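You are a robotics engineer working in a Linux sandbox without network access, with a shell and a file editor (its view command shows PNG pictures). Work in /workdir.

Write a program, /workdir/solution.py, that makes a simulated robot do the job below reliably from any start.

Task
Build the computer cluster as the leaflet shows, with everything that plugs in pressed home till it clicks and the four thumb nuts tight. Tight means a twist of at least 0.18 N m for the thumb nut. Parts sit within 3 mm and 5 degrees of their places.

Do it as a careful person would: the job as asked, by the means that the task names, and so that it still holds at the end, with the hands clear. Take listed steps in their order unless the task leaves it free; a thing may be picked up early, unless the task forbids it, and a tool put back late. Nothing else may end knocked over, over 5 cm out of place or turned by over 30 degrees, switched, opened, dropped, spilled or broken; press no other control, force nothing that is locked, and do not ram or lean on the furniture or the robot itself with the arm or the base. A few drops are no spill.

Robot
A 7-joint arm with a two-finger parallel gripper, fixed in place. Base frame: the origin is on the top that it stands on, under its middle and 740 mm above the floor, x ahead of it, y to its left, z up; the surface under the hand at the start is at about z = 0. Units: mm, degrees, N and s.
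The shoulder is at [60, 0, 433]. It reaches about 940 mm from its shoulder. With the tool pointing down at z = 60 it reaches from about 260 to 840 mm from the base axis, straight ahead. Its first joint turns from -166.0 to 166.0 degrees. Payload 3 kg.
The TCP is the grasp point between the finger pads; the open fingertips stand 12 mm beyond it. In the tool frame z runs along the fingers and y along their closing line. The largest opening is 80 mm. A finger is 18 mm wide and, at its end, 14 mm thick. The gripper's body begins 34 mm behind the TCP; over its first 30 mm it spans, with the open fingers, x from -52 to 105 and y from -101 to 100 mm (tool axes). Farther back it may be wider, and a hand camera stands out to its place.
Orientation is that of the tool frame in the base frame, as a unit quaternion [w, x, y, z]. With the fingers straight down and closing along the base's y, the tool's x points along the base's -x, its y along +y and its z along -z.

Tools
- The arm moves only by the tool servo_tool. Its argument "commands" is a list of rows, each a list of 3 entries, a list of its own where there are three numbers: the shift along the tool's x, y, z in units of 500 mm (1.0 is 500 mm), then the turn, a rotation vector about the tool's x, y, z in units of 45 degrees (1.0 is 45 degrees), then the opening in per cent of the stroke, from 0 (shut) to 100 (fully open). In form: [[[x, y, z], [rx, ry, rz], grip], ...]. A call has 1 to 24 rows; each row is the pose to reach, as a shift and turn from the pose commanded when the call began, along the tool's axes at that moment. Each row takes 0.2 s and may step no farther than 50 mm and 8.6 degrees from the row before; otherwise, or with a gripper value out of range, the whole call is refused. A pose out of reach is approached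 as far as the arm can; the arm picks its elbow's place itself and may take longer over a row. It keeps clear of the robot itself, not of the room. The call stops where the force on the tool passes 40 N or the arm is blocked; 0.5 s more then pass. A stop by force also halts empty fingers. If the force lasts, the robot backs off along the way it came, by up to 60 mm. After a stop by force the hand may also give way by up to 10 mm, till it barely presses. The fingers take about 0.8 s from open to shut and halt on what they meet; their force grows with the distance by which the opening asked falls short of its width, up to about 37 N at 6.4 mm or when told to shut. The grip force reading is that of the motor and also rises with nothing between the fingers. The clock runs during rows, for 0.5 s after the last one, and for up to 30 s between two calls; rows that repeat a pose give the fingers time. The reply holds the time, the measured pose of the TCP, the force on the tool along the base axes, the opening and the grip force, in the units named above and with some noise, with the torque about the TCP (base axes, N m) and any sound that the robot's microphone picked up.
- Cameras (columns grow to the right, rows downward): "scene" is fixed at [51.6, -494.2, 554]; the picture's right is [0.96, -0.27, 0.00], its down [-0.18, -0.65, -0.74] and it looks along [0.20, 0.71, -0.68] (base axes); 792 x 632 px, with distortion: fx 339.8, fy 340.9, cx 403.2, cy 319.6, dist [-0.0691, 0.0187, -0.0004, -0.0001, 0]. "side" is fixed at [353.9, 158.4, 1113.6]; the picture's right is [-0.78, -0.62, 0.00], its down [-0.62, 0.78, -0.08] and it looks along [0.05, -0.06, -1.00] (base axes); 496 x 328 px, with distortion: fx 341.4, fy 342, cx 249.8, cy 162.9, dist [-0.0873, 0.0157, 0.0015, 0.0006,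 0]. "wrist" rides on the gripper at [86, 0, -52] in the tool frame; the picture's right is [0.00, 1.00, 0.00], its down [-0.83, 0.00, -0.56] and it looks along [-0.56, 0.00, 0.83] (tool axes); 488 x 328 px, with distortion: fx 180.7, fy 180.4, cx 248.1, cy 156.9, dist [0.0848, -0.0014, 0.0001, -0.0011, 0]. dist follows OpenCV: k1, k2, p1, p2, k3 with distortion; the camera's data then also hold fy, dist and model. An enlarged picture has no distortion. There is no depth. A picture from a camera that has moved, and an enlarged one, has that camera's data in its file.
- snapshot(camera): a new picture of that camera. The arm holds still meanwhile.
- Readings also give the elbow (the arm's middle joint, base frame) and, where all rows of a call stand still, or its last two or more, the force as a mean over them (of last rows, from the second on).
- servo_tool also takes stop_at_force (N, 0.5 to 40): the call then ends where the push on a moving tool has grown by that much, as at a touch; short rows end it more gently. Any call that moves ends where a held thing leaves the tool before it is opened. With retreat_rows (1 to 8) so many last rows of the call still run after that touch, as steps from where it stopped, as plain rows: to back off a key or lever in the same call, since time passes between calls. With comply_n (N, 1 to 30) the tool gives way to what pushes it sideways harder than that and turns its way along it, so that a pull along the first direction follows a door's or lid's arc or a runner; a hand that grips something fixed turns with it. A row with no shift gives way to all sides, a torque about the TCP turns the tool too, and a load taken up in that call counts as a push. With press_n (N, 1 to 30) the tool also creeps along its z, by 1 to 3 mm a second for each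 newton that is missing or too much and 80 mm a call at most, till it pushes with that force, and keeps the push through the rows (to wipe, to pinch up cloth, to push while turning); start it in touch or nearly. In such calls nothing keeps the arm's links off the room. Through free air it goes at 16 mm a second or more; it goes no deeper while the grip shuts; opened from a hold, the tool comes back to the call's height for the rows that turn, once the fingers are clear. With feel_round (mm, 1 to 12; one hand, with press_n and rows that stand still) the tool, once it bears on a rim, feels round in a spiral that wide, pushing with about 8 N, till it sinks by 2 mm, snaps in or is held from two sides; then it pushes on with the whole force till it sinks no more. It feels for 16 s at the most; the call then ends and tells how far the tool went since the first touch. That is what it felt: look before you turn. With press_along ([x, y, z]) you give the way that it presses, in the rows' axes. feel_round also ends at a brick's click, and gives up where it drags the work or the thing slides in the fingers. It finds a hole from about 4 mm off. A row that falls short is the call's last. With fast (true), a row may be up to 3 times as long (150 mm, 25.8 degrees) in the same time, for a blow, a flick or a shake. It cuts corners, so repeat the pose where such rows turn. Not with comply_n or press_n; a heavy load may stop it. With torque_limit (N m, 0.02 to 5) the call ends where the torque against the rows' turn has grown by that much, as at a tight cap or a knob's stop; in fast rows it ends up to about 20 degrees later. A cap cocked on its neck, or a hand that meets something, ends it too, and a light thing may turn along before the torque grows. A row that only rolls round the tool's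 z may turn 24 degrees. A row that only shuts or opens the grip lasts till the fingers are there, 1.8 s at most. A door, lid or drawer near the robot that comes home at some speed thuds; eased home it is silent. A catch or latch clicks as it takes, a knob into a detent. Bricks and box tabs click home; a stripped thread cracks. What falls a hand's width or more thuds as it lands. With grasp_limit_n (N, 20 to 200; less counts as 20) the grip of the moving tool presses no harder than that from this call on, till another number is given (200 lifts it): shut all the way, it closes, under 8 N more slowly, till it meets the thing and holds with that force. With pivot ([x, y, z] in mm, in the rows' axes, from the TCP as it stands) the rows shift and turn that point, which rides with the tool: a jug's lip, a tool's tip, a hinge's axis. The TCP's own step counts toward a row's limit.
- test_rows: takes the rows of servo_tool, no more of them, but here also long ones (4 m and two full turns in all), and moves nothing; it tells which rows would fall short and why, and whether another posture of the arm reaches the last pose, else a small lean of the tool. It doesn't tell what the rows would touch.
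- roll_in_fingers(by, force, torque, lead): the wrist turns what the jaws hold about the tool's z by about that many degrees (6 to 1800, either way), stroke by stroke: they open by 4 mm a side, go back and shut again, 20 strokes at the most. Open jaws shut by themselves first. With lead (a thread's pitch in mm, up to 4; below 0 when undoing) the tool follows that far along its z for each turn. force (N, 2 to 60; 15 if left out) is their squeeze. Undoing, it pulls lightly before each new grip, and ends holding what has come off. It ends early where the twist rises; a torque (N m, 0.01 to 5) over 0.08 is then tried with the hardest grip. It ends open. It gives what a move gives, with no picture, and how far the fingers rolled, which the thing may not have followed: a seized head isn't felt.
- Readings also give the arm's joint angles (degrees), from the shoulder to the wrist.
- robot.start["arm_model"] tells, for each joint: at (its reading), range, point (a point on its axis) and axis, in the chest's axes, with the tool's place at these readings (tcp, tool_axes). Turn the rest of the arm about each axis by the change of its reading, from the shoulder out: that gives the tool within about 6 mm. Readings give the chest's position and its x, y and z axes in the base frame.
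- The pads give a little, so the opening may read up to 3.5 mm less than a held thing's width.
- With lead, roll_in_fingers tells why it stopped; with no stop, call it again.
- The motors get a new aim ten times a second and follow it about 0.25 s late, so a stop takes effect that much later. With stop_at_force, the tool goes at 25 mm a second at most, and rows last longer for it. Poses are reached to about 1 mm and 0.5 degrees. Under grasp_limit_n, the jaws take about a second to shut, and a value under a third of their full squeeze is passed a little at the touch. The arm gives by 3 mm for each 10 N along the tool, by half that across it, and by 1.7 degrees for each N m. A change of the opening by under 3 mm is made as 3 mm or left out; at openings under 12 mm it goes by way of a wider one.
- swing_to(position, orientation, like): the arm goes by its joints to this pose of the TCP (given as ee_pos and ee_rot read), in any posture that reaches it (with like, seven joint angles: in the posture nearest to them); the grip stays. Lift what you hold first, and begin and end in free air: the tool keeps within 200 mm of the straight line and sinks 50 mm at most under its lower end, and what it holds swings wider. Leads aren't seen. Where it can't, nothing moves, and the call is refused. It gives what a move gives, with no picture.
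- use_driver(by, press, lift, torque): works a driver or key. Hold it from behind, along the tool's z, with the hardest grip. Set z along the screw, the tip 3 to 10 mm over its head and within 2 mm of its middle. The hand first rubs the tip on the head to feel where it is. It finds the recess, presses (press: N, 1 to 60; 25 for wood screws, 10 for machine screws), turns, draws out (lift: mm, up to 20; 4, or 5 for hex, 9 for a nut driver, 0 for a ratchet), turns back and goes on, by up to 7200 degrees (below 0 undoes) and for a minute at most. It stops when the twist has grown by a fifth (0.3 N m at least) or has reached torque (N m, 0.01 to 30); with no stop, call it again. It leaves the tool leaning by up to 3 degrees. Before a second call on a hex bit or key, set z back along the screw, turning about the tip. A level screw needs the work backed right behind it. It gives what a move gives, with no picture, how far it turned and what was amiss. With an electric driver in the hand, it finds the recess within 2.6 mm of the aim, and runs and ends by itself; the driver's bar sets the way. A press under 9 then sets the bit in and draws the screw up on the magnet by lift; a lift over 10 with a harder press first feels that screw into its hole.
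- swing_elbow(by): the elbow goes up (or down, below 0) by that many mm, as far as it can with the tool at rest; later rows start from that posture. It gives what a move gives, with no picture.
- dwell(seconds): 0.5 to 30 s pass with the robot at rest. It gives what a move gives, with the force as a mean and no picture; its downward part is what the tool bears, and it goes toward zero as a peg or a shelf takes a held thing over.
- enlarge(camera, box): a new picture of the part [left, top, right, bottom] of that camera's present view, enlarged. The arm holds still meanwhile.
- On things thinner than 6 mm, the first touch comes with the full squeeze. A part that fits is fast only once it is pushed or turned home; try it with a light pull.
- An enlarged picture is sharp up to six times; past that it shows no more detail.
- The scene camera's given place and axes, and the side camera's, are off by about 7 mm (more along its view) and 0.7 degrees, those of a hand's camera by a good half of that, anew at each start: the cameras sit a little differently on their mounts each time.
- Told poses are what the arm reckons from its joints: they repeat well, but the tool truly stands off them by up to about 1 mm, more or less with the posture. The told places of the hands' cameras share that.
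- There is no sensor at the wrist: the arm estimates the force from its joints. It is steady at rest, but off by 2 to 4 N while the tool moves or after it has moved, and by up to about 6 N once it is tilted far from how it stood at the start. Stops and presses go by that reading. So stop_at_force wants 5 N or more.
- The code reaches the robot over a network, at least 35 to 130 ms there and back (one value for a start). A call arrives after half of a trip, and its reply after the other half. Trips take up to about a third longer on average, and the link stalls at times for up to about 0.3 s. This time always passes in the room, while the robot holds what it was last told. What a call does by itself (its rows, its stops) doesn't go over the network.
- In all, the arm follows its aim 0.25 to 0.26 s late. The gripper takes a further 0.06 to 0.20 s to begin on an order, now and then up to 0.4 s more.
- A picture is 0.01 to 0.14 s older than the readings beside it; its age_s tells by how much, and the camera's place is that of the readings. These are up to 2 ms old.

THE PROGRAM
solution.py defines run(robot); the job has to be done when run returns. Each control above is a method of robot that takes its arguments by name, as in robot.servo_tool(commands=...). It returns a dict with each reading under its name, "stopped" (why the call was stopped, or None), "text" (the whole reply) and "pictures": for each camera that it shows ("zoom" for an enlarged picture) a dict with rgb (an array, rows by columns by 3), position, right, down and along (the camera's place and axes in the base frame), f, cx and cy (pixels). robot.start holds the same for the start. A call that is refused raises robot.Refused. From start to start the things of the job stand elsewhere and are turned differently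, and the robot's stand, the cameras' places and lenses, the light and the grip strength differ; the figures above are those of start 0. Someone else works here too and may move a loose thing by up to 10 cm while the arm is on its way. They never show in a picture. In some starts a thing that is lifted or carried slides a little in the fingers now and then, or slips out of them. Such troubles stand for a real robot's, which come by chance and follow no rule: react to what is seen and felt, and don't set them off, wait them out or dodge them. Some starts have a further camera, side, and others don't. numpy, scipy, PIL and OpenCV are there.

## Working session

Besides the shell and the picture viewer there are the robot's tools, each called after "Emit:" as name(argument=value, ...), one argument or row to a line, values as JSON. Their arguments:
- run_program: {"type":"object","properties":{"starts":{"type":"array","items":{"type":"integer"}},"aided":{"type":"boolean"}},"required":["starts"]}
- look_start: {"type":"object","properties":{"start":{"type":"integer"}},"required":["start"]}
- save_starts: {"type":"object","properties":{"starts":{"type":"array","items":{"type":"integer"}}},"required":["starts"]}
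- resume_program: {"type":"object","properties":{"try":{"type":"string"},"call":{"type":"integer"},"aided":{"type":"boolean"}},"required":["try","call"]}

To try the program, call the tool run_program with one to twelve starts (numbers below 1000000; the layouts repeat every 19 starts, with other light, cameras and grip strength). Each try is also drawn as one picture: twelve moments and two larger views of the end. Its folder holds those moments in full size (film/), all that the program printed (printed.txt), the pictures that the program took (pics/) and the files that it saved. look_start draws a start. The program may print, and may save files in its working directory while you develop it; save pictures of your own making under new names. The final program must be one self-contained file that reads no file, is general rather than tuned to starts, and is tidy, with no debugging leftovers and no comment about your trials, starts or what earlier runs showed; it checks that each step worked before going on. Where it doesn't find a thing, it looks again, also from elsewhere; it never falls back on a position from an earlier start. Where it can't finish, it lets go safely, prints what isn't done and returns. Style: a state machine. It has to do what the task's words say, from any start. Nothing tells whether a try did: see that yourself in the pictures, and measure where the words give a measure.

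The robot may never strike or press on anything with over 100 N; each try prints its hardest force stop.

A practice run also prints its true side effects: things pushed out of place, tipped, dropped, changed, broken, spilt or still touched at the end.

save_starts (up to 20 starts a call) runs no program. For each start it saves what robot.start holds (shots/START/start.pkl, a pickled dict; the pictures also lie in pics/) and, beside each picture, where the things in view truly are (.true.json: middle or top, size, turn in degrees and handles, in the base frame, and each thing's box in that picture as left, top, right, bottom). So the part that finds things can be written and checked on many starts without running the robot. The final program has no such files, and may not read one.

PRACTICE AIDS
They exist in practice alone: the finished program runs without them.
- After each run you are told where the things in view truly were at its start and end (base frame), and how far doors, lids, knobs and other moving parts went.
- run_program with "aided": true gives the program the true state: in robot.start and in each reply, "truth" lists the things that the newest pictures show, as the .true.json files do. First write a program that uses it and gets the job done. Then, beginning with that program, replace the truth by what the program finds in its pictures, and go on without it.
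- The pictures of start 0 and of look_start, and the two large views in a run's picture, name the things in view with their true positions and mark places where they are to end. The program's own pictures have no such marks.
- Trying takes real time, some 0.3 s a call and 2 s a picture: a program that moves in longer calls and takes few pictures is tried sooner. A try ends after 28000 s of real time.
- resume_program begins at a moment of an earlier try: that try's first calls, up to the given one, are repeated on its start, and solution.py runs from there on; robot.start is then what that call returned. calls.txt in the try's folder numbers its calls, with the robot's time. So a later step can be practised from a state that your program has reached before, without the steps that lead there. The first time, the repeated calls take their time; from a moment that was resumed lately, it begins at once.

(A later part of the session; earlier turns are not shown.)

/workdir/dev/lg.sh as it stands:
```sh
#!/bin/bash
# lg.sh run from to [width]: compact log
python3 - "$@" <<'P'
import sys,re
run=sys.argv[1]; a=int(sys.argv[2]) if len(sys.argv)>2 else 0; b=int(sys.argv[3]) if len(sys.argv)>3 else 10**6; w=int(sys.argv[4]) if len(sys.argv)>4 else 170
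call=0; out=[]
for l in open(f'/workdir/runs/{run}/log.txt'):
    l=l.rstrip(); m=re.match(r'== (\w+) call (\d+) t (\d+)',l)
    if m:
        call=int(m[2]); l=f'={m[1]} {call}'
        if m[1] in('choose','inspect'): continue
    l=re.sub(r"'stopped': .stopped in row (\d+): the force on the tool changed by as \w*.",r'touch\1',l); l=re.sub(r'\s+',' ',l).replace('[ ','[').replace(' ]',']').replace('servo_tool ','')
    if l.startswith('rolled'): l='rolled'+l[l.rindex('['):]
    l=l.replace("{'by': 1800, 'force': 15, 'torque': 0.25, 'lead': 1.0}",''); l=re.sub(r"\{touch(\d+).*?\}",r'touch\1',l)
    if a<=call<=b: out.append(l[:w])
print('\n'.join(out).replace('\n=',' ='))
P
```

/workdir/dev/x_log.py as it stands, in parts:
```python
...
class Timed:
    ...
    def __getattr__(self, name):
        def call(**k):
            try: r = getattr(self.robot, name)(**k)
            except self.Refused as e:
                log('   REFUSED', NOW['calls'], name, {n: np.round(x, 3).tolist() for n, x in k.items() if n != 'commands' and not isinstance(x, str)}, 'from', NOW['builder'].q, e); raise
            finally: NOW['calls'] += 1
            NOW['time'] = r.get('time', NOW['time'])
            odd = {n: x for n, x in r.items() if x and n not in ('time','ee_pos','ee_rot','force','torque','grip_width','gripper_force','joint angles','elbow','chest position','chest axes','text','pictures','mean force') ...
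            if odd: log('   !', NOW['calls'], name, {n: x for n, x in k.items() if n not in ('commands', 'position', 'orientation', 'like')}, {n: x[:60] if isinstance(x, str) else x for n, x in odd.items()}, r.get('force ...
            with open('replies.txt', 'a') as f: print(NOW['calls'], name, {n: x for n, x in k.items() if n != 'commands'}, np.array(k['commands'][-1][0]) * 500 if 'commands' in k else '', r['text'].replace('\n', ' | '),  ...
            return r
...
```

```bash
cd /workdir/runs; grep 'PICK\|FAULT\|servo_tool\|swing_to {} ' 014_start12/log.txt | cut -c1-150;  /workdir/dev/lg.sh 014_start12 500 700 200 | grep -v 'load nut\|at grip\|close'
```

```text
PICK board 2.3 w13 tcp[ 8  4 17] -> goal -5° [135. 342.  -0.] -5° [283.  49.  15.]
   ! 181 servo_tool {'stop_at_force': 6} {'stopped': 'stopped in row 24: the force on the tool changed by as much ', 'stopped in row 24': 'the force o
PICK spacer 1.7 w15 tcp[ 0  0 49] -> goal 0° [ 347. -388.    0.] 0° [335. -52.  18.]
PICK spacer 4.6 w15 tcp[-6  0 60] -> goal 5° [400. -22.   0.] 5° [233. -51.  18.]
   ! 266 servo_tool {'stop_at_force': 6} {'stopped': 'stopped in row 9: the force on the tool changed by as much a', 'stopped in row 9': 'the force on
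   ! 267 servo_tool {'press_n': 10, 'feel_round': 3, 'press_along': [-0.08892251532626996, 0.0028454684330244777, 0.9960344821227082]} {'stopped': 'st
PICK spacer 2.2 w15 tcp[ 0  0 49] -> goal -0° [ 434. -133.    4.] 0° [335. 149.  18.]
PICK spacer 2.8 w15 tcp[ 0  0 53] -> goal -5° [ 355. -184.    4.] -5° [233. 149.  18.]
   ! 358 servo_tool {'stop_at_force': 6} {'stopped': 'stopped in row 16: the force on the tool changed by as much ', 'stopped in row 16': 'the force o
   ! 359 servo_tool {'press_n': 10, 'feel_round': 3, 'press_along': [0.05292517875483445, -0.005236557991514793, 0.9985847504915057]} {'stopped': 'sto
PICK deck 1.4 w14 tcp[ 0  0 19] -> goal -0° [ 187. -250.   -0.] 0° [285.  49.  78.]
   ! 405 servo_tool {'stop_at_force': 6} {'stopped': 'stopped in row 3: the force on the tool changed by as much a', 'stopped in row 3': 'the force on
   ! 406 servo_tool {'press_n': 10, 'feel_round': 3, 'press_along': [7.110637206615422e-05, 0.000399637404146597, 0.9999999176169195]} {'stopped': 'st
   ! 412 swing_to {} {'stopped': 'the force on the tool passed its limit at 40 N (the readings', 'stops so far': '1, the hardest at 40 N'} [-3.9, -2.4
FAULT the arm was stopped on its way
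   ! 413 servo_tool {} {'stops so far': '1, the hardest at 40 N'} [-0.3, 0.5, -1.7]
   ! 414 swing_to {} {'stopped': 'the force on the tool passed its limit at 40 N (the readings', 'stops so far': '2, the hardest at 40 N'} [-2.7, -1.8
FAULT the arm was stopped on its way
   ! 415 swing_to {} {'stops so far': '2, the hardest at 40 N'} [-0.6, -0.6, -2.6]
   ! 416 servo_tool {} {'stops so far': '2, the hardest at 40 N'} [-0.7, -0.9, -2.3]
   ! 418 swing_to {} {'stopped': 'the force on the tool passed its limit at 40 N (the readings', 'stops so far': '3, the hardest at 40 N'} [-3.6, -1.3
   ! 419 servo_tool {} {'stops so far': '3, the hardest at 40 N'} [-3.5, -1.4, 1.9]
PICK nut 2.4 w25 tcp[ 0  0 17] -> goal 0° [ 622. -291.    0.] -0° [336. -53.  81.]
   ! 421 servo_tool {} {'stops so far': '3, the hardest at 40 N'} [-1.2, -1.9, -1.1]
   ! 422 swing_to {} {'stops so far': '3, the hardest at 40 N'} [-1.1, -0.7, -1.5]
   ! 423 servo_tool {} {'stops so far': '3, the hardest at 40 N'} [-1.3, -0.5, -1.5]
   ! 425 servo_tool {'stop_at_force': 10} {'stops so far': '3, the hardest at 40 N'} [0.8, 0.3, -2.0]
   ! 426 servo_tool {'stop_at_force': 10} {'stops so far': '3, the hardest at 40 N'} [0.2, 0.7, -2.1]
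   ! 427 servo_tool {'stop_at_force': 10} {'stops so far': '3, the hardest at 40 N'} [0.3, -0.5, -2.3]
   ! 428 servo_tool {'stop_at_force': 10} {'stops so far': '3, the hardest at 40 N'} [-0.9, -0.8, -1.6]
   ! 429 servo_tool {} {'stops so far': '3, the hardest at 40 N'} [-0.8, -0.6, -1.5]
   ! 430 servo_tool {} {'stops so far': '3, the hardest at 40 N'} [0.0, -0.8, -2.4]
   ! 431 servo_tool {} {'stops so far': '3, the hardest at 40 N'} [-0.1, -0.8, -2.4]
   ! 433 swing_to {} {'stops so far': '3, the hardest at 40 N'} [0.1, -1.0, -3.8]
   ! 435 swing_to {} {'stops so far': '3, the hardest at 40 N'} [-1.0, -0.2, -3.6]
   ! 436 swing_to {} {'stops so far': '3, the hardest at 40 N'} [-0.6, 0.1, -1.9]
   ! 437 servo_tool {'stop_at_force': 10} {'stops so far': '3, the hardest at 40 N'} [-0.1, 0.1, -1.7]
   ! 438 servo_tool {'stop_at_force': 10} {'stops so far': '3, the hardest at 40 N'} [0.2, 0.0, -1.4]
   ! 439 servo_tool {'stop_at_force': 10} {'stops so far': '3, the hardest at 40 N'} [0.1, -0.1, -1.4]
   ! 440 servo_tool {} {'stops so far': '3, the hardest at 40 N'} [0.0, 0.0, -1.3]
   ! 443 servo_tool {'stop_at_force': 10} {'stops so far': '3, the hardest at 40 N'} [0.3, -0.8, -2.5]
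   ! 444 servo_tool {'stop_at_force': 10} {'stops so far': '3, the hardest at 40 N'} [0.0, -0.3, -2.4]
   ! 445 servo_tool {'stop_at_force': 10} {'stops so far': '3, the hardest at 40 N'} [-1.5, -0.3, -2.0]
   ! 446 servo_tool {} {'stops so far': '3, the hardest at 40 N'} [-1.6, -0.2, -2.0]
   ! 449 servo_tool {} {'stops so far': '3, the hardest at 40 N'} [-0.8, -1.0, -2.8]
   ! 450 servo_tool {} {'stops so far': '3, the hardest at 40 N'} [-0.9, -0.9, -2.9]
   ! 451 servo_tool {} {'stops so far': '3, the hardest at 40 N'} [-0.9, -0.9, -2.8]
   ! 452 servo_tool {'stop_at_force': 6} {'stopped': 'stopped in row 3: the force on the tool changed by as much a', 'stops so far': '3, the hardest a
   ! 454 servo_tool {} {'stops so far': '3, the hardest at 40 N'} [-0.2, -1.1, -1.8]
   ! 455 servo_tool {} {'stops so far': '3, the hardest at 40 N'} [0.5, -0.5, -2.5]
   ! 456 servo_tool {} {'stops so far': '3, the hardest at 40 N'} [0.4, -0.6, -2.3]
   ! 458 swing_to {} {'stops so far': '3, the hardest at 40 N'} [-0.9, 0.3, -1.1]
   ! 459 swing_to {} {'stops so far': '3, the hardest at 40 N'} [0.7, -0.4, -1.7]
   ! 460 servo_tool {} {'stops so far': '3, the hardest at 40 N'} [0.3, -0.9, -1.9]
   ! 462 swing_to {} {'stops so far': '3, the hardest at 40 N'} [-0.6, 0.5, -1.4]
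   ! 463 servo_tool {} {'stops so far': '3, the hardest at 40 N'} [-0.5, 0.5, -1.5]
PICK nut 4.0 w25 tcp[-5  0 20] -> goal 0° [ 380. -107.    0.] 0° [232. -53.  80.]
   ! 465 servo_tool {} {'stops so far': '3, the hardest at 40 N'} [-0.6, 0.4, -1.5]
   ! 466 swing_to {} {'stops so far': '3, the hardest at 40 N'} [-1.6, -0.6, -1.2]
   ! 467 servo_tool {} {'stops so far': '3, the hardest at 40 N'} [-1.6, -0.6, -1.1]
   ! 469 servo_tool {'stop_at_force': 10} {'stops so far': '3, the hardest at 40 N'} [-0.3, 0.4, -0.9]
   ! 470 servo_tool {'stop_at_force': 10} {'stops so far': '3, the hardest at 40 N'} [0.1, 0.8, -1.3]
   ! 471 servo_tool {'stop_at_force': 10} {'stops so far': '3, the hardest at 40 N'} [-0.5, 0.8, -1.8]
   ! 472 servo_tool {'stop_at_force': 10} {'stops so far': '3, the hardest at 40 N'} [-0.8, -1.1, -1.4]
   ! 473 servo_tool {} {'stops so far': '3, the hardest at 40 N'} [-1.1, -1.1, -0.5]
   ! 474 servo_tool {} {'stops so far': '3, the hardest at 40 N'} [0.2, -0.5, -3.4]
   ! 475 servo_tool {} {'stops so far': '3, the hardest at 40 N'} [0.3, -0.6, -3.4]
   ! 477 swing_to {} {'stops so far': '3, the hardest at 40 N'} [-0.8, -0.1, -2.4]
   ! 478 swing_to {} {'stops so far': '3, the hardest at 40 N'} [-0.9, -0.2, -2.5]
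   ! 480 swing_to {} {'stops so far': '3, the hardest at 40 N'} [-0.2, 1.1, -1.3]
FAULT the robot found no way to swing
   ! 484 servo_tool {} {'stops so far': '3, the hardest at 40 N'} [-0.4, 1.2, -1.4]
   ! 486 swing_to {} {'stops so far': '3, the hardest at 40 N'} [0.4, 0.3, -1.8]
   ! 487 swing_to {} {'stops so far': '3, the hardest at 40 N'} [-1.7, 0.7, -2.0]
   ! 488 servo_tool {} {'stops so far': '3, the hardest at 40 N'} [-0.6, 0.5, -2.1]
   ! 490 servo_tool {} {'stops so far': '3, the hardest at 40 N'} [-0.5, -0.7, -1.3]
   ! 491 servo_tool {'stop_at_force': 6} {'stops so far': '3, the hardest at 40 N'} [-1.1, -0.2, -2.3]
   ! 492 servo_tool {} {'stops so far': '3, the hardest at 40 N'} [-0.7, -0.5, -1.0]
   ! 493 servo_tool {} {'stops so far': '3, the hardest at 40 N'} [-0.7, 0.6, -2.5]
   ! 494 servo_tool {} {'stops so far': '3, the hardest at 40 N'} [-0.8, 0.6, -2.3]
   ! 496 swing_to {} {'stops so far': '3, the hardest at 40 N'} [-0.1, -0.9, -1.3]
   ! 497 servo_tool {} {'stops so far': '3, the hardest at 40 N'} [0.2, -0.6, -1.2]
   ! 499 swing_to {} {'stops so far': '3, the hardest at 40 N'} [-0.3, -0.9, -2.4]
   ! 500 servo_tool {} {'stops so far': '3, the hardest at 40 N'} [-0.4, -0.8, -2.4]
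PICK nut 3.4 w25 tcp[ 6  0 17] -> goal 0° [ 224. -451.    0.] 0° [232. -53.  80.]
   ! 502 servo_tool {} {'stops so far': '3, the hardest at 40 N'} [-0.4, -0.8, -2.3]
   ! 503 swing_to {} {'stops so far': '3, the hardest at 40 N'} [-0.6, -0.1, -1.3]
   ! 504 servo_tool {} {'stops so far': '3, the hardest at 40 N'} [-0.8, -0.3, -1.3]
   ! 506 servo_tool {'stop_at_force': 10} {'stops so far': '3, the hardest at 40 N'} [-0.9, -0.2, -1.9]
   ! 507 servo_tool {'stop_at_force': 10} {'stops so far': '3, the hardest at 40 N'} [-1.5, -0.2, -1.5]
   ! 508 servo_tool {'stop_at_force': 10} {'stops so far': '3, the hardest at 40 N'} [-1.1, -0.7, -1.7]
   ! 509 servo_tool {'stop_at_force': 10} {'stops so far': '3, the hardest at 40 N'} [-1.3, -0.5, -1.9]
   ! 510 servo_tool {} {'stops so far': '3, the hardest at 40 N'} [-1.4, -0.3, -1.8]
   ! 511 servo_tool {} {'stops so far': '3, the hardest at 40 N'} [-0.5, -0.7, -1.7]
   ! 512 servo_tool {} {'stops so far': '3, the hardest at 40 N'} [-0.4, -0.8, -1.8]
   ! 514 swing_to {} {'stops so far': '3, the hardest at 40 N'} [-0.8, -0.9, -3.6]
   ! 515 swing_to {} {'stops so far': '3, the hardest at 40 N'} [-1.7, -1.3, -1.9]
   ! 517 swing_to {} {'stops so far': '3, the hardest at 40 N'} [-1.2, -1.3, -2.6]
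   ! 518 swing_to {} {'stops so far': '3, the hardest at 40 N'} [0.0, 0.1, -2.6]
   ! 519 swing_to {} {'stops so far': '3, the hardest at 40 N'} [-0.9, 0.2, -1.8]
   ! 520 swing_to {} {'stops so far': '3, the hardest at 40 N'} [-0.8, 0.3, -1.6]
   ! 521 servo_tool {'stop_at_force': 10} {'stops so far': '3, the hardest at 40 N'} [-0.4, -0.6, -1.9]
   ! 522 servo_tool {'stop_at_force': 10} {'stops so far': '3, the hardest at 40 N'} [0.2, -1.2, -2.4]
   ! 523 servo_tool {'stop_at_force': 10} {'stops so far': '3, the hardest at 40 N'} [0.2, -0.8, -2.7]
   ! 524 servo_tool {} {'stops so far': '3, the hardest at 40 N'} [0.2, -0.7, -2.6]
   ! 527 servo_tool {'stop_at_force': 10} {'stops so far': '3, the hardest at 40 N'} [-0.3, -1.5, -3.2]
   ! 528 servo_tool {'stop_at_force': 10} {'stops so far': '3, the hardest at 40 N'} [-0.1, -1.9, -2.8]
   ! 529 servo_tool {'stop_at_force': 10} {'stops so far': '3, the hardest at 40 N'} [-0.3, -1.5, -2.5]
   ! 530 servo_tool {} {'stops so far': '3, the hardest at 40 N'} [-0.4, -1.3, -2.5]
   ! 533 servo_tool {} {'stops so far': '3, the hardest at 40 N'} [-0.2, -1.4, -2.8]
   ! 534 servo_tool {} {'stops so far': '3, the hardest at 40 N'} [-0.5, -1.3, -2.1]
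   ! 535 servo_tool {} {'stops so far': '3, the hardest at 40 N'} [-1.0, -1.7, -2.0]
   ! 536 servo_tool {'stop_at_force': 6} {'stopped': 'stopped in row 5: the force on the tool changed by as much a', 'stops so far': '3, the hardest a
   ! 538 servo_tool {} {'stops so far': '3, the hardest at 40 N'} [-0.3, -1.5, -2.2]
   ! 539 servo_tool {} {'stops so far': '3, the hardest at 40 N'} [-0.2, -0.2, -1.2]
   ! 540 servo_tool {} {'stops so far': '3, the hardest at 40 N'} [-0.3, -0.2, -1.4]
   ! 542 swing_to {} {'stops so far': '3, the hardest at 40 N'} [-0.1, -0.8, -2.0]
   ! 543 swing_to {} {'stops so far': '3, the hardest at 40 N'} [-0.8, -0.3, -2.1]
   ! 544 servo_tool {} {'stops so far': '3, the hardest at 40 N'} [-0.5, -0.1, -2.1]
   ! 546 swing_to {} {'stops so far': '3, the hardest at 40 N'} [-1.5, -0.8, -1.7]
   ! 547 swing_to {} {'stops so far': '3, the hardest at 40 N'} [-0.2, 0.5, -2.3]
   ! 548 servo_tool {} {'stops so far': '3, the hardest at 40 N'} [-0.2, 0.4, -2.5]
   ! 550 swing_to {} {'stops so far': '3, the hardest at 40 N'} [-0.3, 0.3, -1.5]
   ! 551 servo_tool {} {'stops so far': '3, the hardest at 40 N'} [-0.5, 0.3, -2.1]
   ! 554 swing_to {} {'stops so far': '3, the hardest at 40 N'} [-1.3, -0.4, -1.7]
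   ! 555 servo_tool {} {'stops so far': '3, the hardest at 40 N'} [-1.3, -0.2, -1.6]
   ! 557 swing_to {} {'stops so far': '3, the hardest at 40 N'} [-1.0, 0.5, -2.5]
   ! 558 servo_tool {} {'stops so far': '3, the hardest at 40 N'} [-0.9, 0.4, -2.4]
   ! 560 swing_to {} {'stops so far': '3, the hardest at 40 N'} [-0.6, 0.1, -1.6]
   ! 561 servo_tool {} {'stops so far': '3, the hardest at 40 N'} [-0.2, -0.1, -1.6]
   ! 564 swing_to {} {'stops so far': '3, the hardest at 40 N'} [-0.5, -0.6, -2.0]
   ! 565 servo_tool {} {'stops so far': '3, the hardest at 40 N'} [-0.5, -0.5, -1.8]
   ! 567 swing_to {} {'stops so far': '3, the hardest at 40 N'} [0.0, 0.5, -1.4]
   ! 568 servo_tool {} {'stops so far': '3, the hardest at 40 N'} [0.3, 0.8, -1.7]
   ! 570 swing_to {} {'stops so far': '3, the hardest at 40 N'} [0.1, -0.2, -2.2]
   ! 571 servo_tool {} {'stops so far': '3, the hardest at 40 N'} [0.1, -0.1, -2.2]
   ! 573 swing_to {} {'stops so far': '3, the hardest at 40 N'} [0.0, -0.3, -2.1]
   ! 574 servo_tool {} {'stops so far': '3, the hardest at 40 N'} [0.0, -0.4, -2.0]
PICK nut 2.5 w25 tcp[-2  0 17] -> goal -1° [ 448. -248.    4.] -0° [336. 148.  81.]
   ! 576 servo_tool {} {'stops so far': '3, the hardest at 40 N'} [-0.1, -0.4, -2.1]
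   ! 577 swing_to {} {'stops so far': '3, the hardest at 40 N'} [0.2, -0.4, -1.7]
   ! 578 servo_tool {} {'stops so far': '3, the hardest at 40 N'} [-0.1, 0.0, -1.9]
   ! 580 servo_tool {'stop_at_force': 10} {'stops so far': '3, the hardest at 40 N'} [-1.2, 0.3, -1.7]
   ! 581 servo_tool {'stop_at_force': 10} {'stops so far': '3, the hardest at 40 N'} [-0.8, 0.2, -2.0]
   ! 582 servo_tool {'stop_at_force': 10} {'stops so far': '3, the hardest at 40 N'} [-1.0, 0.3, -2.2]
   ! 583 servo_tool {'stop_at_force': 10} {'stops so far': '3, the hardest at 40 N'} [-1.0, 0.5, -1.3]
   ! 584 servo_tool {} {'stops so far': '3, the hardest at 40 N'} [-0.6, 0.6, -0.4]
   ! 585 servo_tool {} {'stops so far': '3, the hardest at 40 N'} [0.0, -0.4, -2.7]
   ! 586 servo_tool {} {'stops so far': '3, the hardest at 40 N'} [0.0, -0.5, -2.7]
   ! 588 swing_to {} {'stops so far': '3, the hardest at 40 N'} [-0.4, -0.4, -1.0]
   ! 589 servo_tool {'stop_at_force': 10} {'stops so far': '3, the hardest at 40 N'} [-0.2, -0.4, -3.1]
   ! 590 servo_tool {'stop_at_force': 10} {'stops so far': '3, the hardest at 40 N'} [0.0, -0.4, -3.0]
   ! 591 servo_tool {'stop_at_force': 10} {'stops so far': '3, the hardest at 40 N'} [-0.3, -0.5, -2.6]
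   ! 592 servo_tool {} {'stops so far': '3, the hardest at 40 N'} [-0.4, -0.5, -2.7]
   ! 595 servo_tool {'stop_at_force': 10} {'stops so far': '3, the hardest at 40 N'} [0.0, -1.1, -2.3]
   ! 596 servo_tool {'stop_at_force': 10} {'stops so far': '3, the hardest at 40 N'} [-0.2, -0.9, -2.4]
   ! 597 servo_tool {'stop_at_force': 10} {'stops so far': '3, the hardest at 40 N'} [-1.1, -1.4, -2.7]
   ! 598 servo_tool {} {'stops so far': '3, the hardest at 40 N'} [-1.0, -1.5, -2.7]
   ! 601 servo_tool {} {'stops so far': '3, the hardest at 40 N'} [-1.0, -0.8, -1.4]
   ! 602 servo_tool {} {'stops so far': '3, the hardest at 40 N'} [-0.6, -1.1, -1.7]
   ! 603 servo_tool {} {'stops so far': '3, the hardest at 40 N'} [-1.1, -0.7, -2.7]
   ! 604 servo_tool {'stop_at_force': 6} {'stopped': 'stopped in row 4: the force on the tool changed by as much a', 'stops so far': '3, the hardest a
   ! 606 servo_tool {} {'stops so far': '3, the hardest at 40 N'} [-0.4, -0.1, -2.0]
< truncated lines 164-208 >
...ol {} {'stops so far': '4, the hardest at 40 N'} [-0.4, -0.3, -2.8]
   ! 660 servo_tool {} {'stops so far': '4, the hardest at 40 N'} [-0.4, -0.2, -2.9]
   ! 662 swing_to {} {'stops so far': '4, the hardest at 40 N'} [0.2, -0.3, -2.5]
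   ! 663 swing_to {} {'stops so far': '4, the hardest at 40 N'} [-0.5, -0.2, -2.8]
   ! 664 servo_tool {'stop_at_force': 10} {'stops so far': '4, the hardest at 40 N'} [-1.1, 0.2, -2.5]
   ! 665 servo_tool {'stop_at_force': 10} {'stops so far': '4, the hardest at 40 N'} [-1.0, -0.1, -2.6]
   ! 666 servo_tool {'stop_at_force': 10} {'stops so far': '4, the hardest at 40 N'} [-1.0, -0.6, -3.2]
   ! 667 servo_tool {} {'stops so far': '4, the hardest at 40 N'} [-1.0, -0.7, -3.0]
   ! 670 servo_tool {'stop_at_force': 10} {'stops so far': '4, the hardest at 40 N'} [0.6, -0.2, -1.5]
   ! 671 servo_tool {'stop_at_force': 10} {'stops so far': '4, the hardest at 40 N'} [0.6, 0.1, -1.9]
   ! 672 servo_tool {'stop_at_force': 10} {'stops so far': '4, the hardest at 40 N'} [0.5, 0.2, -1.7]
   ! 673 servo_tool {} {'stops so far': '4, the hardest at 40 N'} [0.6, 0.1, -1.5]
   ! 676 servo_tool {} {'stops so far': '4, the hardest at 40 N'} [0.9, -0.2, -1.8]
   ! 677 servo_tool {} {'stops so far': '4, the hardest at 40 N'} [0.0, 0.2, -2.5]
   ! 678 servo_tool {} {'stops so far': '4, the hardest at 40 N'} [0.4, 0.0, -2.8]
   ! 679 servo_tool {'stop_at_force': 6} {'stopped': 'stopped in row 4: the force on the tool changed by as much a', 'stops so far': '4, the hardest a
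   ! 681 servo_tool {} {'stops so far': '4, the hardest at 40 N'} [-0.9, -0.5, -1.5]
   ! 682 servo_tool {} {'stops so far': '4, the hardest at 40 N'} [0.8, 0.3, -3.1]
   ! 683 servo_tool {} {'stops so far': '4, the hardest at 40 N'} [0.8, 0.4, -2.7]
=pick 501
PICK nut 3.4 w25 tcp[6 0 17] -> goal 0° [224. -451. 0.] 0° [232. -53. 80.]
 ! 502 {} {'stops so far': '3, the hardest at 40 N'} [-0.4, -0.8, -2.3]
 ! 503 swing_to {} {'stops so far': '3, the hardest at 40 N'} [-0.6, -0.1, -1.3]
 ! 504 {} {'stops so far': '3, the hardest at 40 N'} [-0.8, -0.3, -1.3]
[66] glance nut 0.67 [-0.44 -0.16 -0.14] [0.01 0.02 0.]
 ! 506 {'stop_at_force': 10} {'stops so far': '3, the hardest at 40 N'} [-0.9, -0.2, -1.9]
 ! 507 {'stop_at_force': 10} {'stops so far': '3, the hardest at 40 N'} [-1.5, -0.2, -1.5]
 ! 508 {'stop_at_force': 10} {'stops so far': '3, the hardest at 40 N'} [-1.1, -0.7, -1.7]
 ! 509 {'stop_at_force': 10} {'stops so far': '3, the hardest at 40 N'} [-1.3, -0.5, -1.9]
 ! 510 {} {'stops so far': '3, the hardest at 40 N'} [-1.4, -0.3, -1.8]
 ! 511 {} {'stops so far': '3, the hardest at 40 N'} [-0.5, -0.7, -1.7]
 ! 512 {} {'stops so far': '3, the hardest at 40 N'} [-0.4, -0.8, -1.8]
 ! 514 swing_to {} {'stops so far': '3, the hardest at 40 N'} [-0.8, -0.9, -3.6]
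 ! 515 swing_to {} {'stops so far': '3, the hardest at 40 N'} [-1.7, -1.3, -1.9]
 REFUSED 515 swing_to {'position': [386.679, -160.695, 137.72], 'orientation': [0.067, 0.989, 0.122, 0.055], 'like': [-9.348, 21.639, -29.185, 149.455, -98.897, -9.208, -130.157]} from [-27.3 26.6 -20
 ! 517 swing_to {} {'stops so far': '3, the hardest at 40 N'} [-1.2, -1.3, -2.6]
 ! 518 swing_to {} {'stops so far': '3, the hardest at 40 N'} [0.0, 0.1, -2.6]
 ! 519 swing_to {} {'stops so far': '3, the hardest at 40 N'} [-0.9, 0.2, -1.8]
 ! 520 swing_to {} {'stops so far': '3, the hardest at 40 N'} [-0.8, 0.3, -1.6] =align 520
 ! 521 {'stop_at_force': 10} {'stops so far': '3, the hardest at 40 N'} [-0.4, -0.6, -1.9]
 ! 522 {'stop_at_force': 10} {'stops so far': '3, the hardest at 40 N'} [0.2, -1.2, -2.4]
 ! 523 {'stop_at_force': 10} {'stops so far': '3, the hardest at 40 N'} [0.2, -0.8, -2.7]
 ! 524 {} {'stops so far': '3, the hardest at 40 N'} [0.2, -0.7, -2.6]
[69] glance base 0.37 [-0.06 0. 0.27] [0.07 -0. -0.06]
 ! 527 {'stop_at_force': 10} {'stops so far': '3, the hardest at 40 N'} [-0.3, -1.5, -3.2]
 ! 528 {'stop_at_force': 10} {'stops so far': '3, the hardest at 40 N'} [-0.1, -1.9, -2.8]
 ! 529 {'stop_at_force': 10} {'stops so far': '3, the hardest at 40 N'} [-0.3, -1.5, -2.5]
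 ! 530 {} {'stops so far': '3, the hardest at 40 N'} [-0.4, -1.3, -2.5]
[71] glance base 0.56 [-0.2 -0.14 0.12] [0.03 -0. -0.01] =insert 532
 ! 533 {} {'stops so far': '3, the hardest at 40 N'} [-0.2, -1.4, -2.8]
 ! 534 {} {'stops so far': '3, the hardest at 40 N'} [-0.5, -1.3, -2.1]
 ! 535 {} {'stops so far': '3, the hardest at 40 N'} [-1.0, -1.7, -2.0]
above [0.75 -0.45 11.33 0.39 -0.18 -0.12]
 ! 536 {'stop_at_force': 6} touch5 [-1.4, -0.1, -4.5]
inserted [0.42 0.05 5.93 -0.03 -0.16 -0.12] [-1.4, -0.1, -4.5] =tighten 536
 ! 537 roll_in_fingers  {'stopped': 'the wrist has no room to roll', 'stops so far': '3, the hardest at 40 N'} [-0.4, -0.9, -2.5]
rolled[0.3 -0.09 8.44 0.07 -0.1 -0.12] =release 537
 ! 538 {} {'stops so far': '3, the hardest at 40 N'} [-0.3, -1.5, -2.2]
 ! 539 {} {'stops so far': '3, the hardest at 40 N'} [-0.2, -0.2, -1.2]
 ! 540 {} {'stops so far': '3, the hardest at 40 N'} [-0.3, -0.2, -1.4]
[72] glance nut 0.59 [-0.04 0.23 3.45] [0.39 -0.42 0.01]
 ! 542 swing_to {} {'stops so far': '3, the hardest at 40 N'} [-0.1, -0.8, -2.0]
 ! 543 swing_to {} {'stops so far': '3, the hardest at 40 N'} [-0.8, -0.3, -2.1]
 ! 544 {} {'stops so far': '3, the hardest at 40 N'} [-0.5, -0.1, -2.1]
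 ! 546 swing_to {} {'stops so far': '3, the hardest at 40 N'} [-1.5, -0.8, -1.7]
 ! 547 swing_to {} {'stops so far': '3, the hardest at 40 N'} [-0.2, 0.5, -2.3]
 ! 548 {} {'stops so far': '3, the hardest at 40 N'} [-0.2, 0.4, -2.5]
 ! 550 swing_to {} {'stops so far': '3, the hardest at 40 N'} [-0.3, 0.3, -1.5]
 ! 551 {} {'stops so far': '3, the hardest at 40 N'} [-0.5, 0.3, -2.1]
 ! 554 swing_to {} {'stops so far': '3, the hardest at 40 N'} [-1.3, -0.4, -1.7]
 ! 555 {} {'stops so far': '3, the hardest at 40 N'} [-1.3, -0.2, -1.6]
 ! 557 swing_to {} {'stops so far': '3, the hardest at 40 N'} [-1.0, 0.5, -2.5]
 ! 558 {} {'stops so far': '3, the hardest at 40 N'} [-0.9, 0.4, -2.4]
 ! 560 swing_to {} {'stops so far': '3, the hardest at 40 N'} [-0.6, 0.1, -1.6]
 ! 561 {} {'stops so far': '3, the hardest at 40 N'} [-0.2, -0.1, -1.6]
 ! 564 swing_to {} {'stops so far': '3, the hardest at 40 N'} [-0.5, -0.6, -2.0]
 ! 565 {} {'stops so far': '3, the hardest at 40 N'} [-0.5, -0.5, -1.8]
 ! 567 swing_to {} {'stops so far': '3, the hardest at 40 N'} [0.0, 0.5, -1.4]
 ! 568 {} {'stops so far': '3, the hardest at 40 N'} [0.3, 0.8, -1.7]
hunt [('nut', [497.0, -214.0, 7.0], 0.77)]
 ! 570 swing_to {} {'stops so far': '3, the hardest at 40 N'} [0.1, -0.2, -2.2]
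 ! 571 {} {'stops so far': '3, the hardest at 40 N'} [0.1, -0.1, -2.2]
 ! 573 swing_to {} {'stops so far': '3, the hardest at 40 N'} [0.0, -0.3, -2.1]
 ! 574 {} {'stops so far': '3, the hardest at 40 N'} [0.0, -0.4, -2.0]
PICK nut 2.5 w25 tcp[-2 0 17] -> goal -1° [448. -248. 4.] -0° [336. 148. 81.]
 ! 576 {} {'stops so far': '3, the hardest at 40 N'} [-0.1, -0.4, -2.1]
 ! 577 swing_to {} {'stops so far': '3, the hardest at 40 N'} [0.2, -0.4, -1.7]
 ! 578 {} {'stops so far': '3, the hardest at 40 N'} [-0.1, 0.0, -1.9]
[75] glance nut 0.72 [-0.17 0.05 -0.19] [0.01 0.3 0.14]
 ! 580 {'stop_at_force': 10} {'stops so far': '3, the hardest at 40 N'} [-1.2, 0.3, -1.7]
 ! 581 {'stop_at_force': 10} {'stops so far': '3, the hardest at 40 N'} [-0.8, 0.2, -2.0]
 ! 582 {'stop_at_force': 10} {'stops so far': '3, the hardest at 40 N'} [-1.0, 0.3, -2.2]
 ! 583 {'stop_at_force': 10} {'stops so far': '3, the hardest at 40 N'} [-1.0, 0.5, -1.3]
 ! 584 {} {'stops so far': '3, the hardest at 40 N'} [-0.6, 0.6, -0.4]
 ! 585 {} {'stops so far': '3, the hardest at 40 N'} [0.0, -0.4, -2.7]
 ! 586 {} {'stops so far': '3, the hardest at 40 N'} [0.0, -0.5, -2.7]
 ! 588 swing_to {} {'stops so far': '3, the hardest at 40 N'} [-0.4, -0.4, -1.0] =align 588
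 ! 589 {'stop_at_force': 10} {'stops so far': '3, the hardest at 40 N'} [-0.2, -0.4, -3.1]
 ! 590 {'stop_at_force': 10} {'stops so far': '3, the hardest at 40 N'} [0.0, -0.4, -3.0]
 ! 591 {'stop_at_force': 10} {'stops so far': '3, the hardest at 40 N'} [-0.3, -0.5, -2.6]
 ! 592 {} {'stops so far': '3, the hardest at 40 N'} [-0.4, -0.5, -2.7]
[78] glance base 0.35 [-1.26 -0.48 -0.02] [0. 0. 0.]
 ! 595 {'stop_at_force': 10} {'stops so far': '3, the hardest at 40 N'} [0.0, -1.1, -2.3]
 ! 596 {'stop_at_force': 10} {'stops so far': '3, the hardest at 40 N'} [-0.2, -0.9, -2.4]
 ! 597 {'stop_at_force': 10} {'stops so far': '3, the hardest at 40 N'} [-1.1, -1.4, -2.7]
 ! 598 {} {'stops so far': '3, the hardest at 40 N'} [-1.0, -1.5, -2.7]
[80] glance base 0.57 [-0.84 -0.75 -0.09] [0. -0. -0.] =insert 600
 ! 601 {} {'stops so far': '3, the hardest at 40 N'} [-1.0, -0.8, -1.4]
 ! 602 {} {'stops so far': '3, the hardest at 40 N'} [-0.6, -1.1, -1.7]
 ! 603 {} {'stops so far': '3, the hardest at 40 N'} [-1.1, -0.7, -2.7]
above [0.32 -0.44 11.44 0.01 0. 0.05]
 ! 604 {'stop_at_force': 6} touch4 [-0.4, -0.7, -2.6]
inserted [0.41 -0.26 8.84 0.01 0. -0.52] [-0.4, -0.7, -2.6] =tighten 604
 ! 605 roll_in_fingers  {'stopped': 'the grip shut on nothing', 'stops so far': '3, the hardest at 40 N', 'fingers rolled': 220.0, 'strokes': 2} [-0.5, -0.2, -2.0]
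rolled[-0.23 -1.01 6.11 0.49 0.56 -40.51] =release 605
 ! 606 {} {'stops so far': '3, the hardest at 40 N'} [-0.4, -0.1, -2.0]
 ! 607 {} {'stops so far': '3, the hardest at 40 N'} [-0.6, -0.4, -1.8]
 ! 608 {} {'stops so far': '3, the hardest at 40 N'} [-0.6, -0.5, -1.7]
[81] glance nut 0.15 [-1.1 0.09 -0.35] [-0.24 0.07 0.]
 ! 610 swing_to {} {'stops so far': '3, the hardest at 40 N'} [-1.0, -0.4, -1.6]
 ! 611 {} {'stops so far': '3, the hardest at 40 N'} [-0.9, 0.1, -1.5]
 ! 613 swing_to {} {'stops so far': '3, the hardest at 40 N'} [-0.1, -0.1, -1.8]
 ! 614 {} {'stops so far': '3, the hardest at 40 N'} [-0.1, 0.0, -1.8]
PICK nut 2.5 w25 tcp[0 0 17] -> goal 0° [497. -214. 0.] 0° [232. 148. 81.]
 ! 616 {} {'stops so far': '3, the hardest at 40 N'} [0.0, -0.1, -1.8]
 ! 617 swing_to {} {'stops so far': '3, the hardest at 40 N'} [-0.1, 0.0, -1.4]
 ! 618 {} {'stops so far': '3, the hardest at 40 N'} [0.0, 0.0, -1.6]
[83] glance nut 0.78 [-0.34 0.08 -0.18] [-0.02 0.15 0.]
 ! 620 {'stop_at_force': 10} {'stops so far': '3, the hardest at 40 N'} [-0.4, -1.2, -1.2]
 ! 621 {'stop_at_force': 10} {'stops so far': '3, the hardest at 40 N'} [-0.5, -1.2, -1.3]
 ! 622 {'stop_at_force': 10} {'stops so far': '3, the hardest at 40 N'} [-1.3, -0.9, -1.6]
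 ! 623 {'stop_at_force': 10} {'stops so far': '3, the hardest at 40 N'} [0.7, -0.7, -2.1]
 ! 624 {} {'stops so far': '3, the hardest at 40 N'} [0.7, -0.7, -2.0]
 ! 625 {} {'stops so far': '3, the hardest at 40 N'} [-0.3, 0.3, -2.5]
 ! 626 {} {'stops so far': '3, the hardest at 40 N'} [-0.4, 0.3, -2.3]
 ! 628 swing_to {} {'stops so far': '3, the hardest at 40 N'} [-0.8, 0.4, -2.5]
 ! 629 swing_to {} {'stops so far': '3, the hardest at 40 N'} [5.8, -7.3, 17.2]
FAULT the arm was stopped on its way =recover 629
 ! 630 {} {'stops so far': '3, the hardest at 40 N'} [4.1, -6.0, 17.0]
 ! 632 swing_to {} {'stopped': 'the force on the tool passed its limit at 40 N (the readings', 'stops so far': '4, the hardest at 40 N'} [-0.2, -0.1, -2.9]
FAULT the arm was stopped on its way =recover 632
 ! 633 {} {'stops so far': '4, the hardest at 40 N'} [0.0, 0.2, -3.1]
 ! 635 swing_to {} {'stops so far': '4, the hardest at 40 N'} [0.1, -0.4, -1.9] =put_down 635
 ! 636 {} {'stops so far': '4, the hardest at 40 N'} [0.3, -0.4, -1.9]
 ! 638 {} {'stops so far': '4, the hardest at 40 N'} [-0.4, 0.0, -1.6]
 ! 639 {'stop_at_force': 6} {'stops so far': '4, the hardest at 40 N'} [-0.1, -0.2, -1.5] =release 639
 ! 640 {} {'stops so far': '4, the hardest at 40 N'} [-0.3, -0.1, -1.1]
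 ! 641 {} {'stops so far': '4, the hardest at 40 N'} [0.4, -0.8, -3.6]
 ! 642 {} {'stops so far': '4, the hardest at 40 N'} [0.5, -1.0, -3.4]
[88] glance nut 0.65 [-0.05 -0.1 0.02] [0.14 0.19 -0.]
 ! 644 swing_to {} {'stops so far': '4, the hardest at 40 N'} [-0.5, 0.8, -2.4]
 ! 645 {} {'stops so far': '4, the hardest at 40 N'} [-0.5, 0.7, -2.6]
 ! 647 swing_to {} {'stops so far': '4, the hardest at 40 N'} [-0.3, -0.9, -2.2]
 ! 648 {} {'stops so far': '4, the hardest at 40 N'} [-0.6, -1.2, -2.3]
PICK nut 2.2 w25 tcp[0 0 17] -> goal 0° [224. -451. 0.] 0° [232. 148. 81.]
 ! 650 {} {'stops so far': '4, the hardest at 40 N'} [-0.5, -1.3, -2.2]
 ! 651 swing_to {} {'stops so far': '4, the hardest at 40 N'} [-0.4, -0.3, -1.5]
 ! 652 {} {'stops so far': '4, the hardest at 40 N'} [-0.3, -0.3, -1.5]
[90] glance nut 0.58 [0.22 0.33 -0.24] [0. 0.07 0.]
 ! 654 {'stop_at_force': 10} {'stops so far': '4, the hardest at 40 N'} [0.2, -0.9, -2.2]
 ! 655 {'stop_at_force': 10} {'stops so far': '4, the hardest at 40 N'} [0.1, -0.6, -2.0]
 ! 656 {'stop_at_force': 10} {'stops so far': '4, the hardest at 40 N'} [-0.1, -0.9, -2.4]
 ! 657 {'stop_at_force': 10} {'stops so far': '4, the hardest at 40 N'} [0.7, 0.3, -1.9]
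 ! 658 {} {'stops so far': '4, the hardest at 40 N'} [0.7, 0.4, -1.9]
 ! 659 {} {'stops so far': '4, the hardest at 40 N'} [-0.4, -0.3, -2.8]
 ! 660 {} {'stops so far': '4, the hardest at 40 N'} [-0.4, -0.2, -2.9]
 ! 662 swing_to {} {'stops so far': '4, the hardest at 40 N'} [0.2, -0.3, -2.5]
 ! 663 swing_to {} {'stops so far': '4, the hardest at 40 N'} [-0.5, -0.2, -2.8] =align 663
 ! 664 {'stop_at_force': 10} {'stops so far': '4, the hardest at 40 N'} [-1.1, 0.2, -2.5]
 ! 665 {'stop_at_force': 10} {'stops so far': '4, the hardest at 40 N'} [-1.0, -0.1, -2.6]
 ! 666 {'stop_at_force': 10} {'stops so far': '4, the hardest at 40 N'} [-1.0, -0.6, -3.2]
 ! 667 {} {'stops so far': '4, the hardest at 40 N'} [-1.0, -0.7, -3.0]
[93] glance base 0.3 [0.73 0.28 -0.04] [-0. -0. -0.]
 ! 670 {'stop_at_force': 10} {'stops so far': '4, the hardest at 40 N'} [0.6, -0.2, -1.5]
 ! 671 {'stop_at_force': 10} {'stops so far': '4, the hardest at 40 N'} [0.6, 0.1, -1.9]
 ! 672 {'stop_at_force': 10} {'stops so far': '4, the hardest at 40 N'} [0.5, 0.2, -1.7]
 ! 673 {} {'stops so far': '4, the hardest at 40 N'} [0.6, 0.1, -1.5]
[95] glance base 0.34 [-1.29 0.41 0.08] [0. 0. 0.] =insert 675
 ! 676 {} {'stops so far': '4, the hardest at 40 N'} [0.9, -0.2, -1.8]
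 ! 677 {} {'stops so far': '4, the hardest at 40 N'} [0.0, 0.2, -2.5]
 ! 678 {} {'stops so far': '4, the hardest at 40 N'} [0.4, 0.0, -2.8]
above [0.47 0.09 11.94 -0.32 0.2 0.05]
 ! 679 {'stop_at_force': 6} touch4 [-0.2, 0.1, -2.3]
inserted [0.38 -0.3 8.34 -0.32 0.2 0.05] [-0.2, 0.1, -2.3] =tighten 679
 ! 680 roll_in_fingers  {'stopped': 'the grip shut on nothing', 'stops so far': '4, the hardest at 40 N', 'fingers rolled': 160.0, 'strokes': 2} [-0.5, -1.1, -0.1]
rolled[-0.32 6.24 8.76 0.62 0.18 19.85] =release 680
 ! 681 {} {'stops so far': '4, the hardest at 40 N'} [-0.9, -0.5, -1.5]
 ! 682 {} {'stops so far': '4, the hardest at 40 N'} [0.8, 0.3, -3.1]
 ! 683 {} {'stops so far': '4, the hardest at 40 N'} [0.8, 0.4, -2.7]
[96] glance nut 0.15 [-1.14 0.59 0.2] [-0.33 0.46 0.]
```

View /workdir/runs/014_start12/film.png

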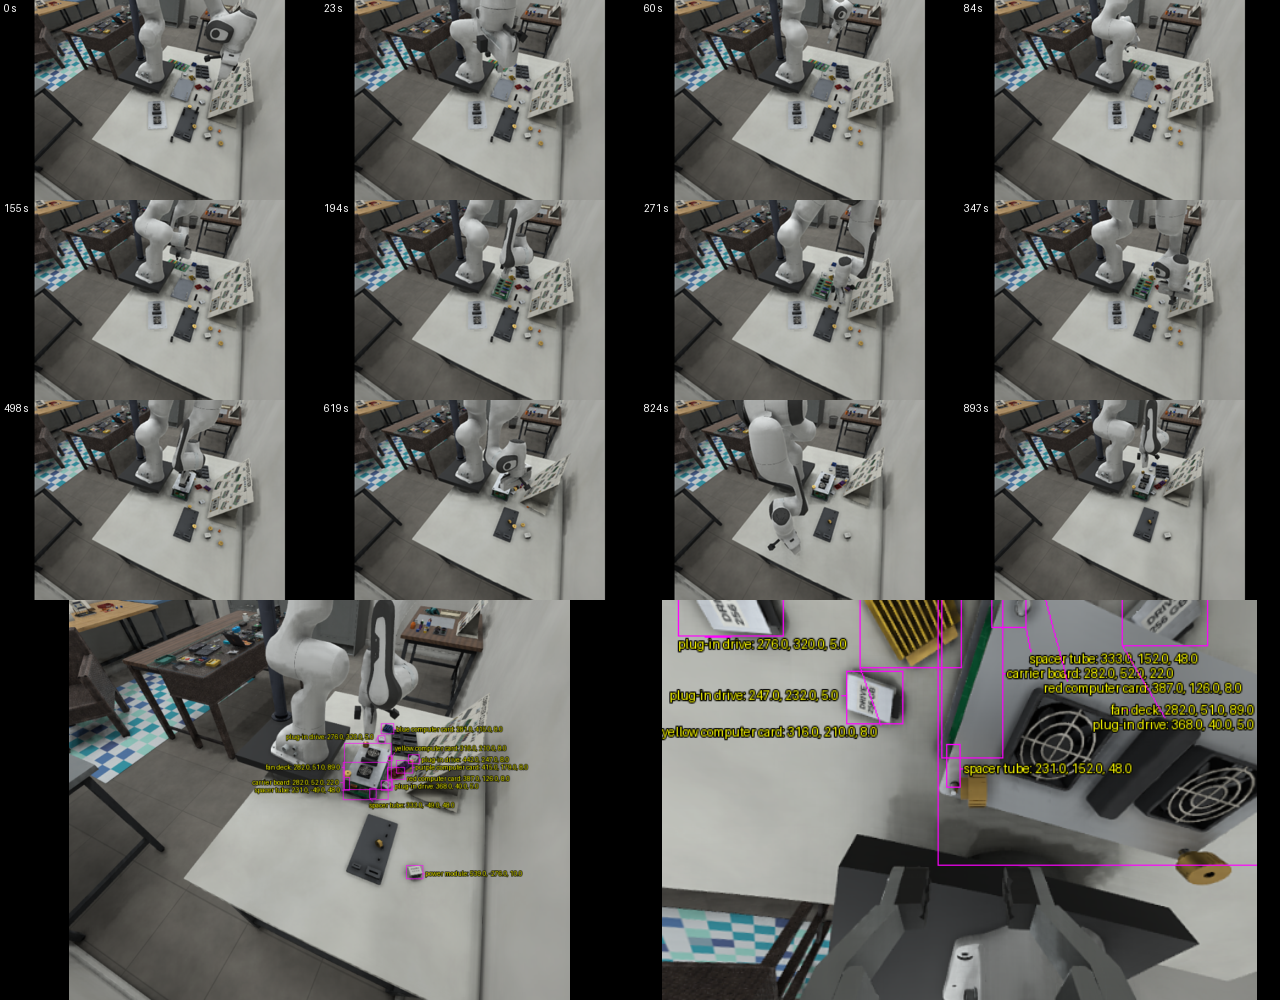

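```bash
cd /workdir/dev; sed -i "s/and not n.startswith('joints allow')/and not n.startswith(('joints allow', 'stops so far', 'stopped in'))/" x_log.py; sed -i "s/^    if a<=call<=b/    if re.search(r\"\\\\} \\\\{'stops so far': '[^']*'\\\\} \",l): continue\n    if a<=call<=b/" lg.sh; ./lg.sh 014_start12 400 419 | cut -c1-160; grep -h '^41[0-5] \|^62[89] ' ../runs/014_start12/replies.txt | sed -e 's/chest position.*chest axes[^|]*|//' -e "s/'orientation'[^]]*\]//" -e 's/\([0-9]\.[0-9]\)[0-9]*/\1/g' -e 's/| torque.*gripper_force[^|]*//' | cut -c1-520
```

```text
=insert 401
above [0.03 0.18 14.52 -0.08 -0.18 0.03]
 ! 405 {'stop_at_force': 6} touch3 [-0.7, -0.7, -4.9]
inserted [0.03 0.17 12.32 -0.08 -0.18 0.03] [-0.7, -0.7, -4.9]
 ! 406 {'press_n': 10, 'feel_round': 3, 'press_along': [7.110637206615422e-05, 0.000399637404146597, 0.9999999176169195]} {'stopped': 'stopped in row 4: it sank
felt [-1.79 -1.47 -0.18 -0.08 -0.07 0.03] time: 508.5
ee_pos: [282.7, 50.1, 96.2]
ee_rot: [-0.001, 1.0, 0.001, 0.001]
force: [-1.0, 0.7, -4.6]
mean force: [-1.59, 0.49, 1.81]
torque: [-0.03, -0.11, -0.09]
grip_width: 13.8
gripper_force: 22.8
joint angles: [-9.7, 23.8, 4.8, 157.8, -131.6, 2.4, -53.8]
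elbow: [261.0, -26.9, 688.7]
joints allow =release 406
[50] glance deck 0.75 [-1. 1.74 0.34] [-0.36 -0.07 0.06]
 ! 412 swing_to {} {'stopped': 'the force on the tool passed its limit at 40 N (the readings', 'stops so far': '1, the hardest at 40 N'} [-3.9, -2.4, 2.5]
FAULT the arm was stopped on its way =recover 412
 ! 414 swing_to {} {'stopped': 'the force on the tool passed its limit at 40 N (the readings', 'stops so far': '2, the hardest at 40 N'} [-2.7, -1.8, 1.5]
FAULT the arm was stopped on its way =recover 414
 ! 418 swing_to {} {'stopped': 'the force on the tool passed its limit at 40 N (the readings', 'stops so far': '3, the hardest at 40 N'} [-3.6, -1.3, 1.8]
[51] close nut [622.16 -291.09 8.19] 0.79 moved [1.12 4.82] up [-0.02 -0.01 1. 0.2]
410 enlarge {'camera': 'wrist', 'box': [39, 0, 481, 297]}  1.1 times; it has an f, cx and cy of its own
411 swing_to {'position': [561.2, -112.5, 143.0], , 'like': [6.4, 27.9, -21.3, 134.0, -67.6, 9.3, -60.4]}  time: 514.8 | ee_pos: [561.4, -112.8, 143.5] | ee_rot: [0.1, 0.8, -0.5, 0.1] | force: [-1.1, 0.3, -2.5] | joint angles: [6.1, 27.8, -21.0, 134.0, -67.6, 9.7, -60.4] | elbow: [277.0, -5.9, 677.1] | chest position: [0.1, 0.1, 433.0] | chest axes: [[1.0, -0.0, 0.0], [0.0, 1.0, 0.0], [0.0, 0.0, 1.0]]
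412 swing_to {'position': [622.2, -290.8, 132.1], , 'like': [-34.1, 41.0, 6.8, 106.5, -8.2, 32.8, -67.0]}  time: 516.2 | ee_pos: [592.3, -172.8, 145.3] | ee_rot: [0.0, 0.7, -0.6, 0.1] | force: [-3.9, -2.4, 2.5] | joint angles: [-5.2, 30.8, -14.5, 127.7, -53.7, 12.0, -59.8] | elbow: [287.9, -42.1, 664.0] |  stops so far: 1, the hardest at 40 N | stopped: the force on the tool passed its limit at 40 N (the readings are from after the stop); the commanded pose is now the measured one
413 servo_tool {} [ 18.3  -0.   -46.5 ] time: 517.8 | ee_pos: [586.7, -172.2, 193.4] | ee_rot: [0.0, 0.7, -0.6, 0.1] | force: [-0.3, 0.5, -1.7] | joint angles: [-7.9, 22.6, -10.8, 131.2, -48.7, 17.8, -66.7] | elbow: [251.9, -42.0, 694.2] | joints allow a turn about the tool's z of: [270.0, -150.0] |  stops so far: 1, the hardest at 40 N
414 swing_to {'position': [622.2, -290.8, 132.1], , 'like': [-38.4, 41.5, 11.1, 106.3, -13.5, 33.3, -63.6]}  time: 519.5 | ee_pos: [608.0, -228.9, 169.1] | ee_rot: [-0.0, -0.5, 0.7, -0.1] | force: [-2.7, -1.8, 1.5] | joint angles: [-20.8, 30.4, -1.5, 120.7, -33.5, 24.3, -65.2] | elbow: [274.9, -83.9, 664.1] |  stops so far: 2, the hardest at 40 N | stopped: the force on the tool passed its limit at 40 N (the readings are from after the stop); the commanded pose is now the measured one
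415 swing_to {'position': [622.2, -290.8, 132.1], , 'like': [-38.0, 41.4, 10.7, 106.4, -13.0, 33.2, -63.9]}  time: 521.3 | ee_pos: [622.3, -290.5, 131.9] | ee_rot: [-0.0, -0.3, 0.9, 0.0] | force: [-0.6, -0.6, -2.6] | joint angles: [-37.7, 41.5, 10.5, 106.3, -12.6, 33.5, -63.9] | elbow: [283.1, -153.0, 616.2] |  stops so far: 2, the hardest at 40 N
628 swing_to {'position': [559.9, -298.1, 254.3], , 'like': [-53.8, 18.1, 20.3, 130.3, -49.3, 17.4, -191.7]}  time: 811.6 | ee_pos: [560.3, -298.4, 254.8] | ee_rot: [0.1, 0.9, 0.1, 0.0] | force: [-0.8, 0.4, -2.5] | joint angles: [-55.6, 18.3, 22.3, 130.0, -50.4, 18.3, -191.1] | elbow: [183.1, -124.1, 709.1] |  stops so far: 3, the hardest at 40 N
629 swing_to {'position': [495.8, 41.3, 173.8], , 'like': [8.8, 16.1, -12.4, 145.6, -90.1, 2.0, -91.1]}  time: 814.8 | ee_pos: [499.4, 40.3, 184.4] | ee_rot: [0.0, 0.9, -0.0, 0.1] | force: [5.8, -7.3, 17.2] | joint angles: [6.6, 14.7, -11.0, 145.9, -90.4, 1.3, -90.5] | elbow: [218.9, 2.8, 717.8] |  stops so far: 3, the hardest at 40 N
```

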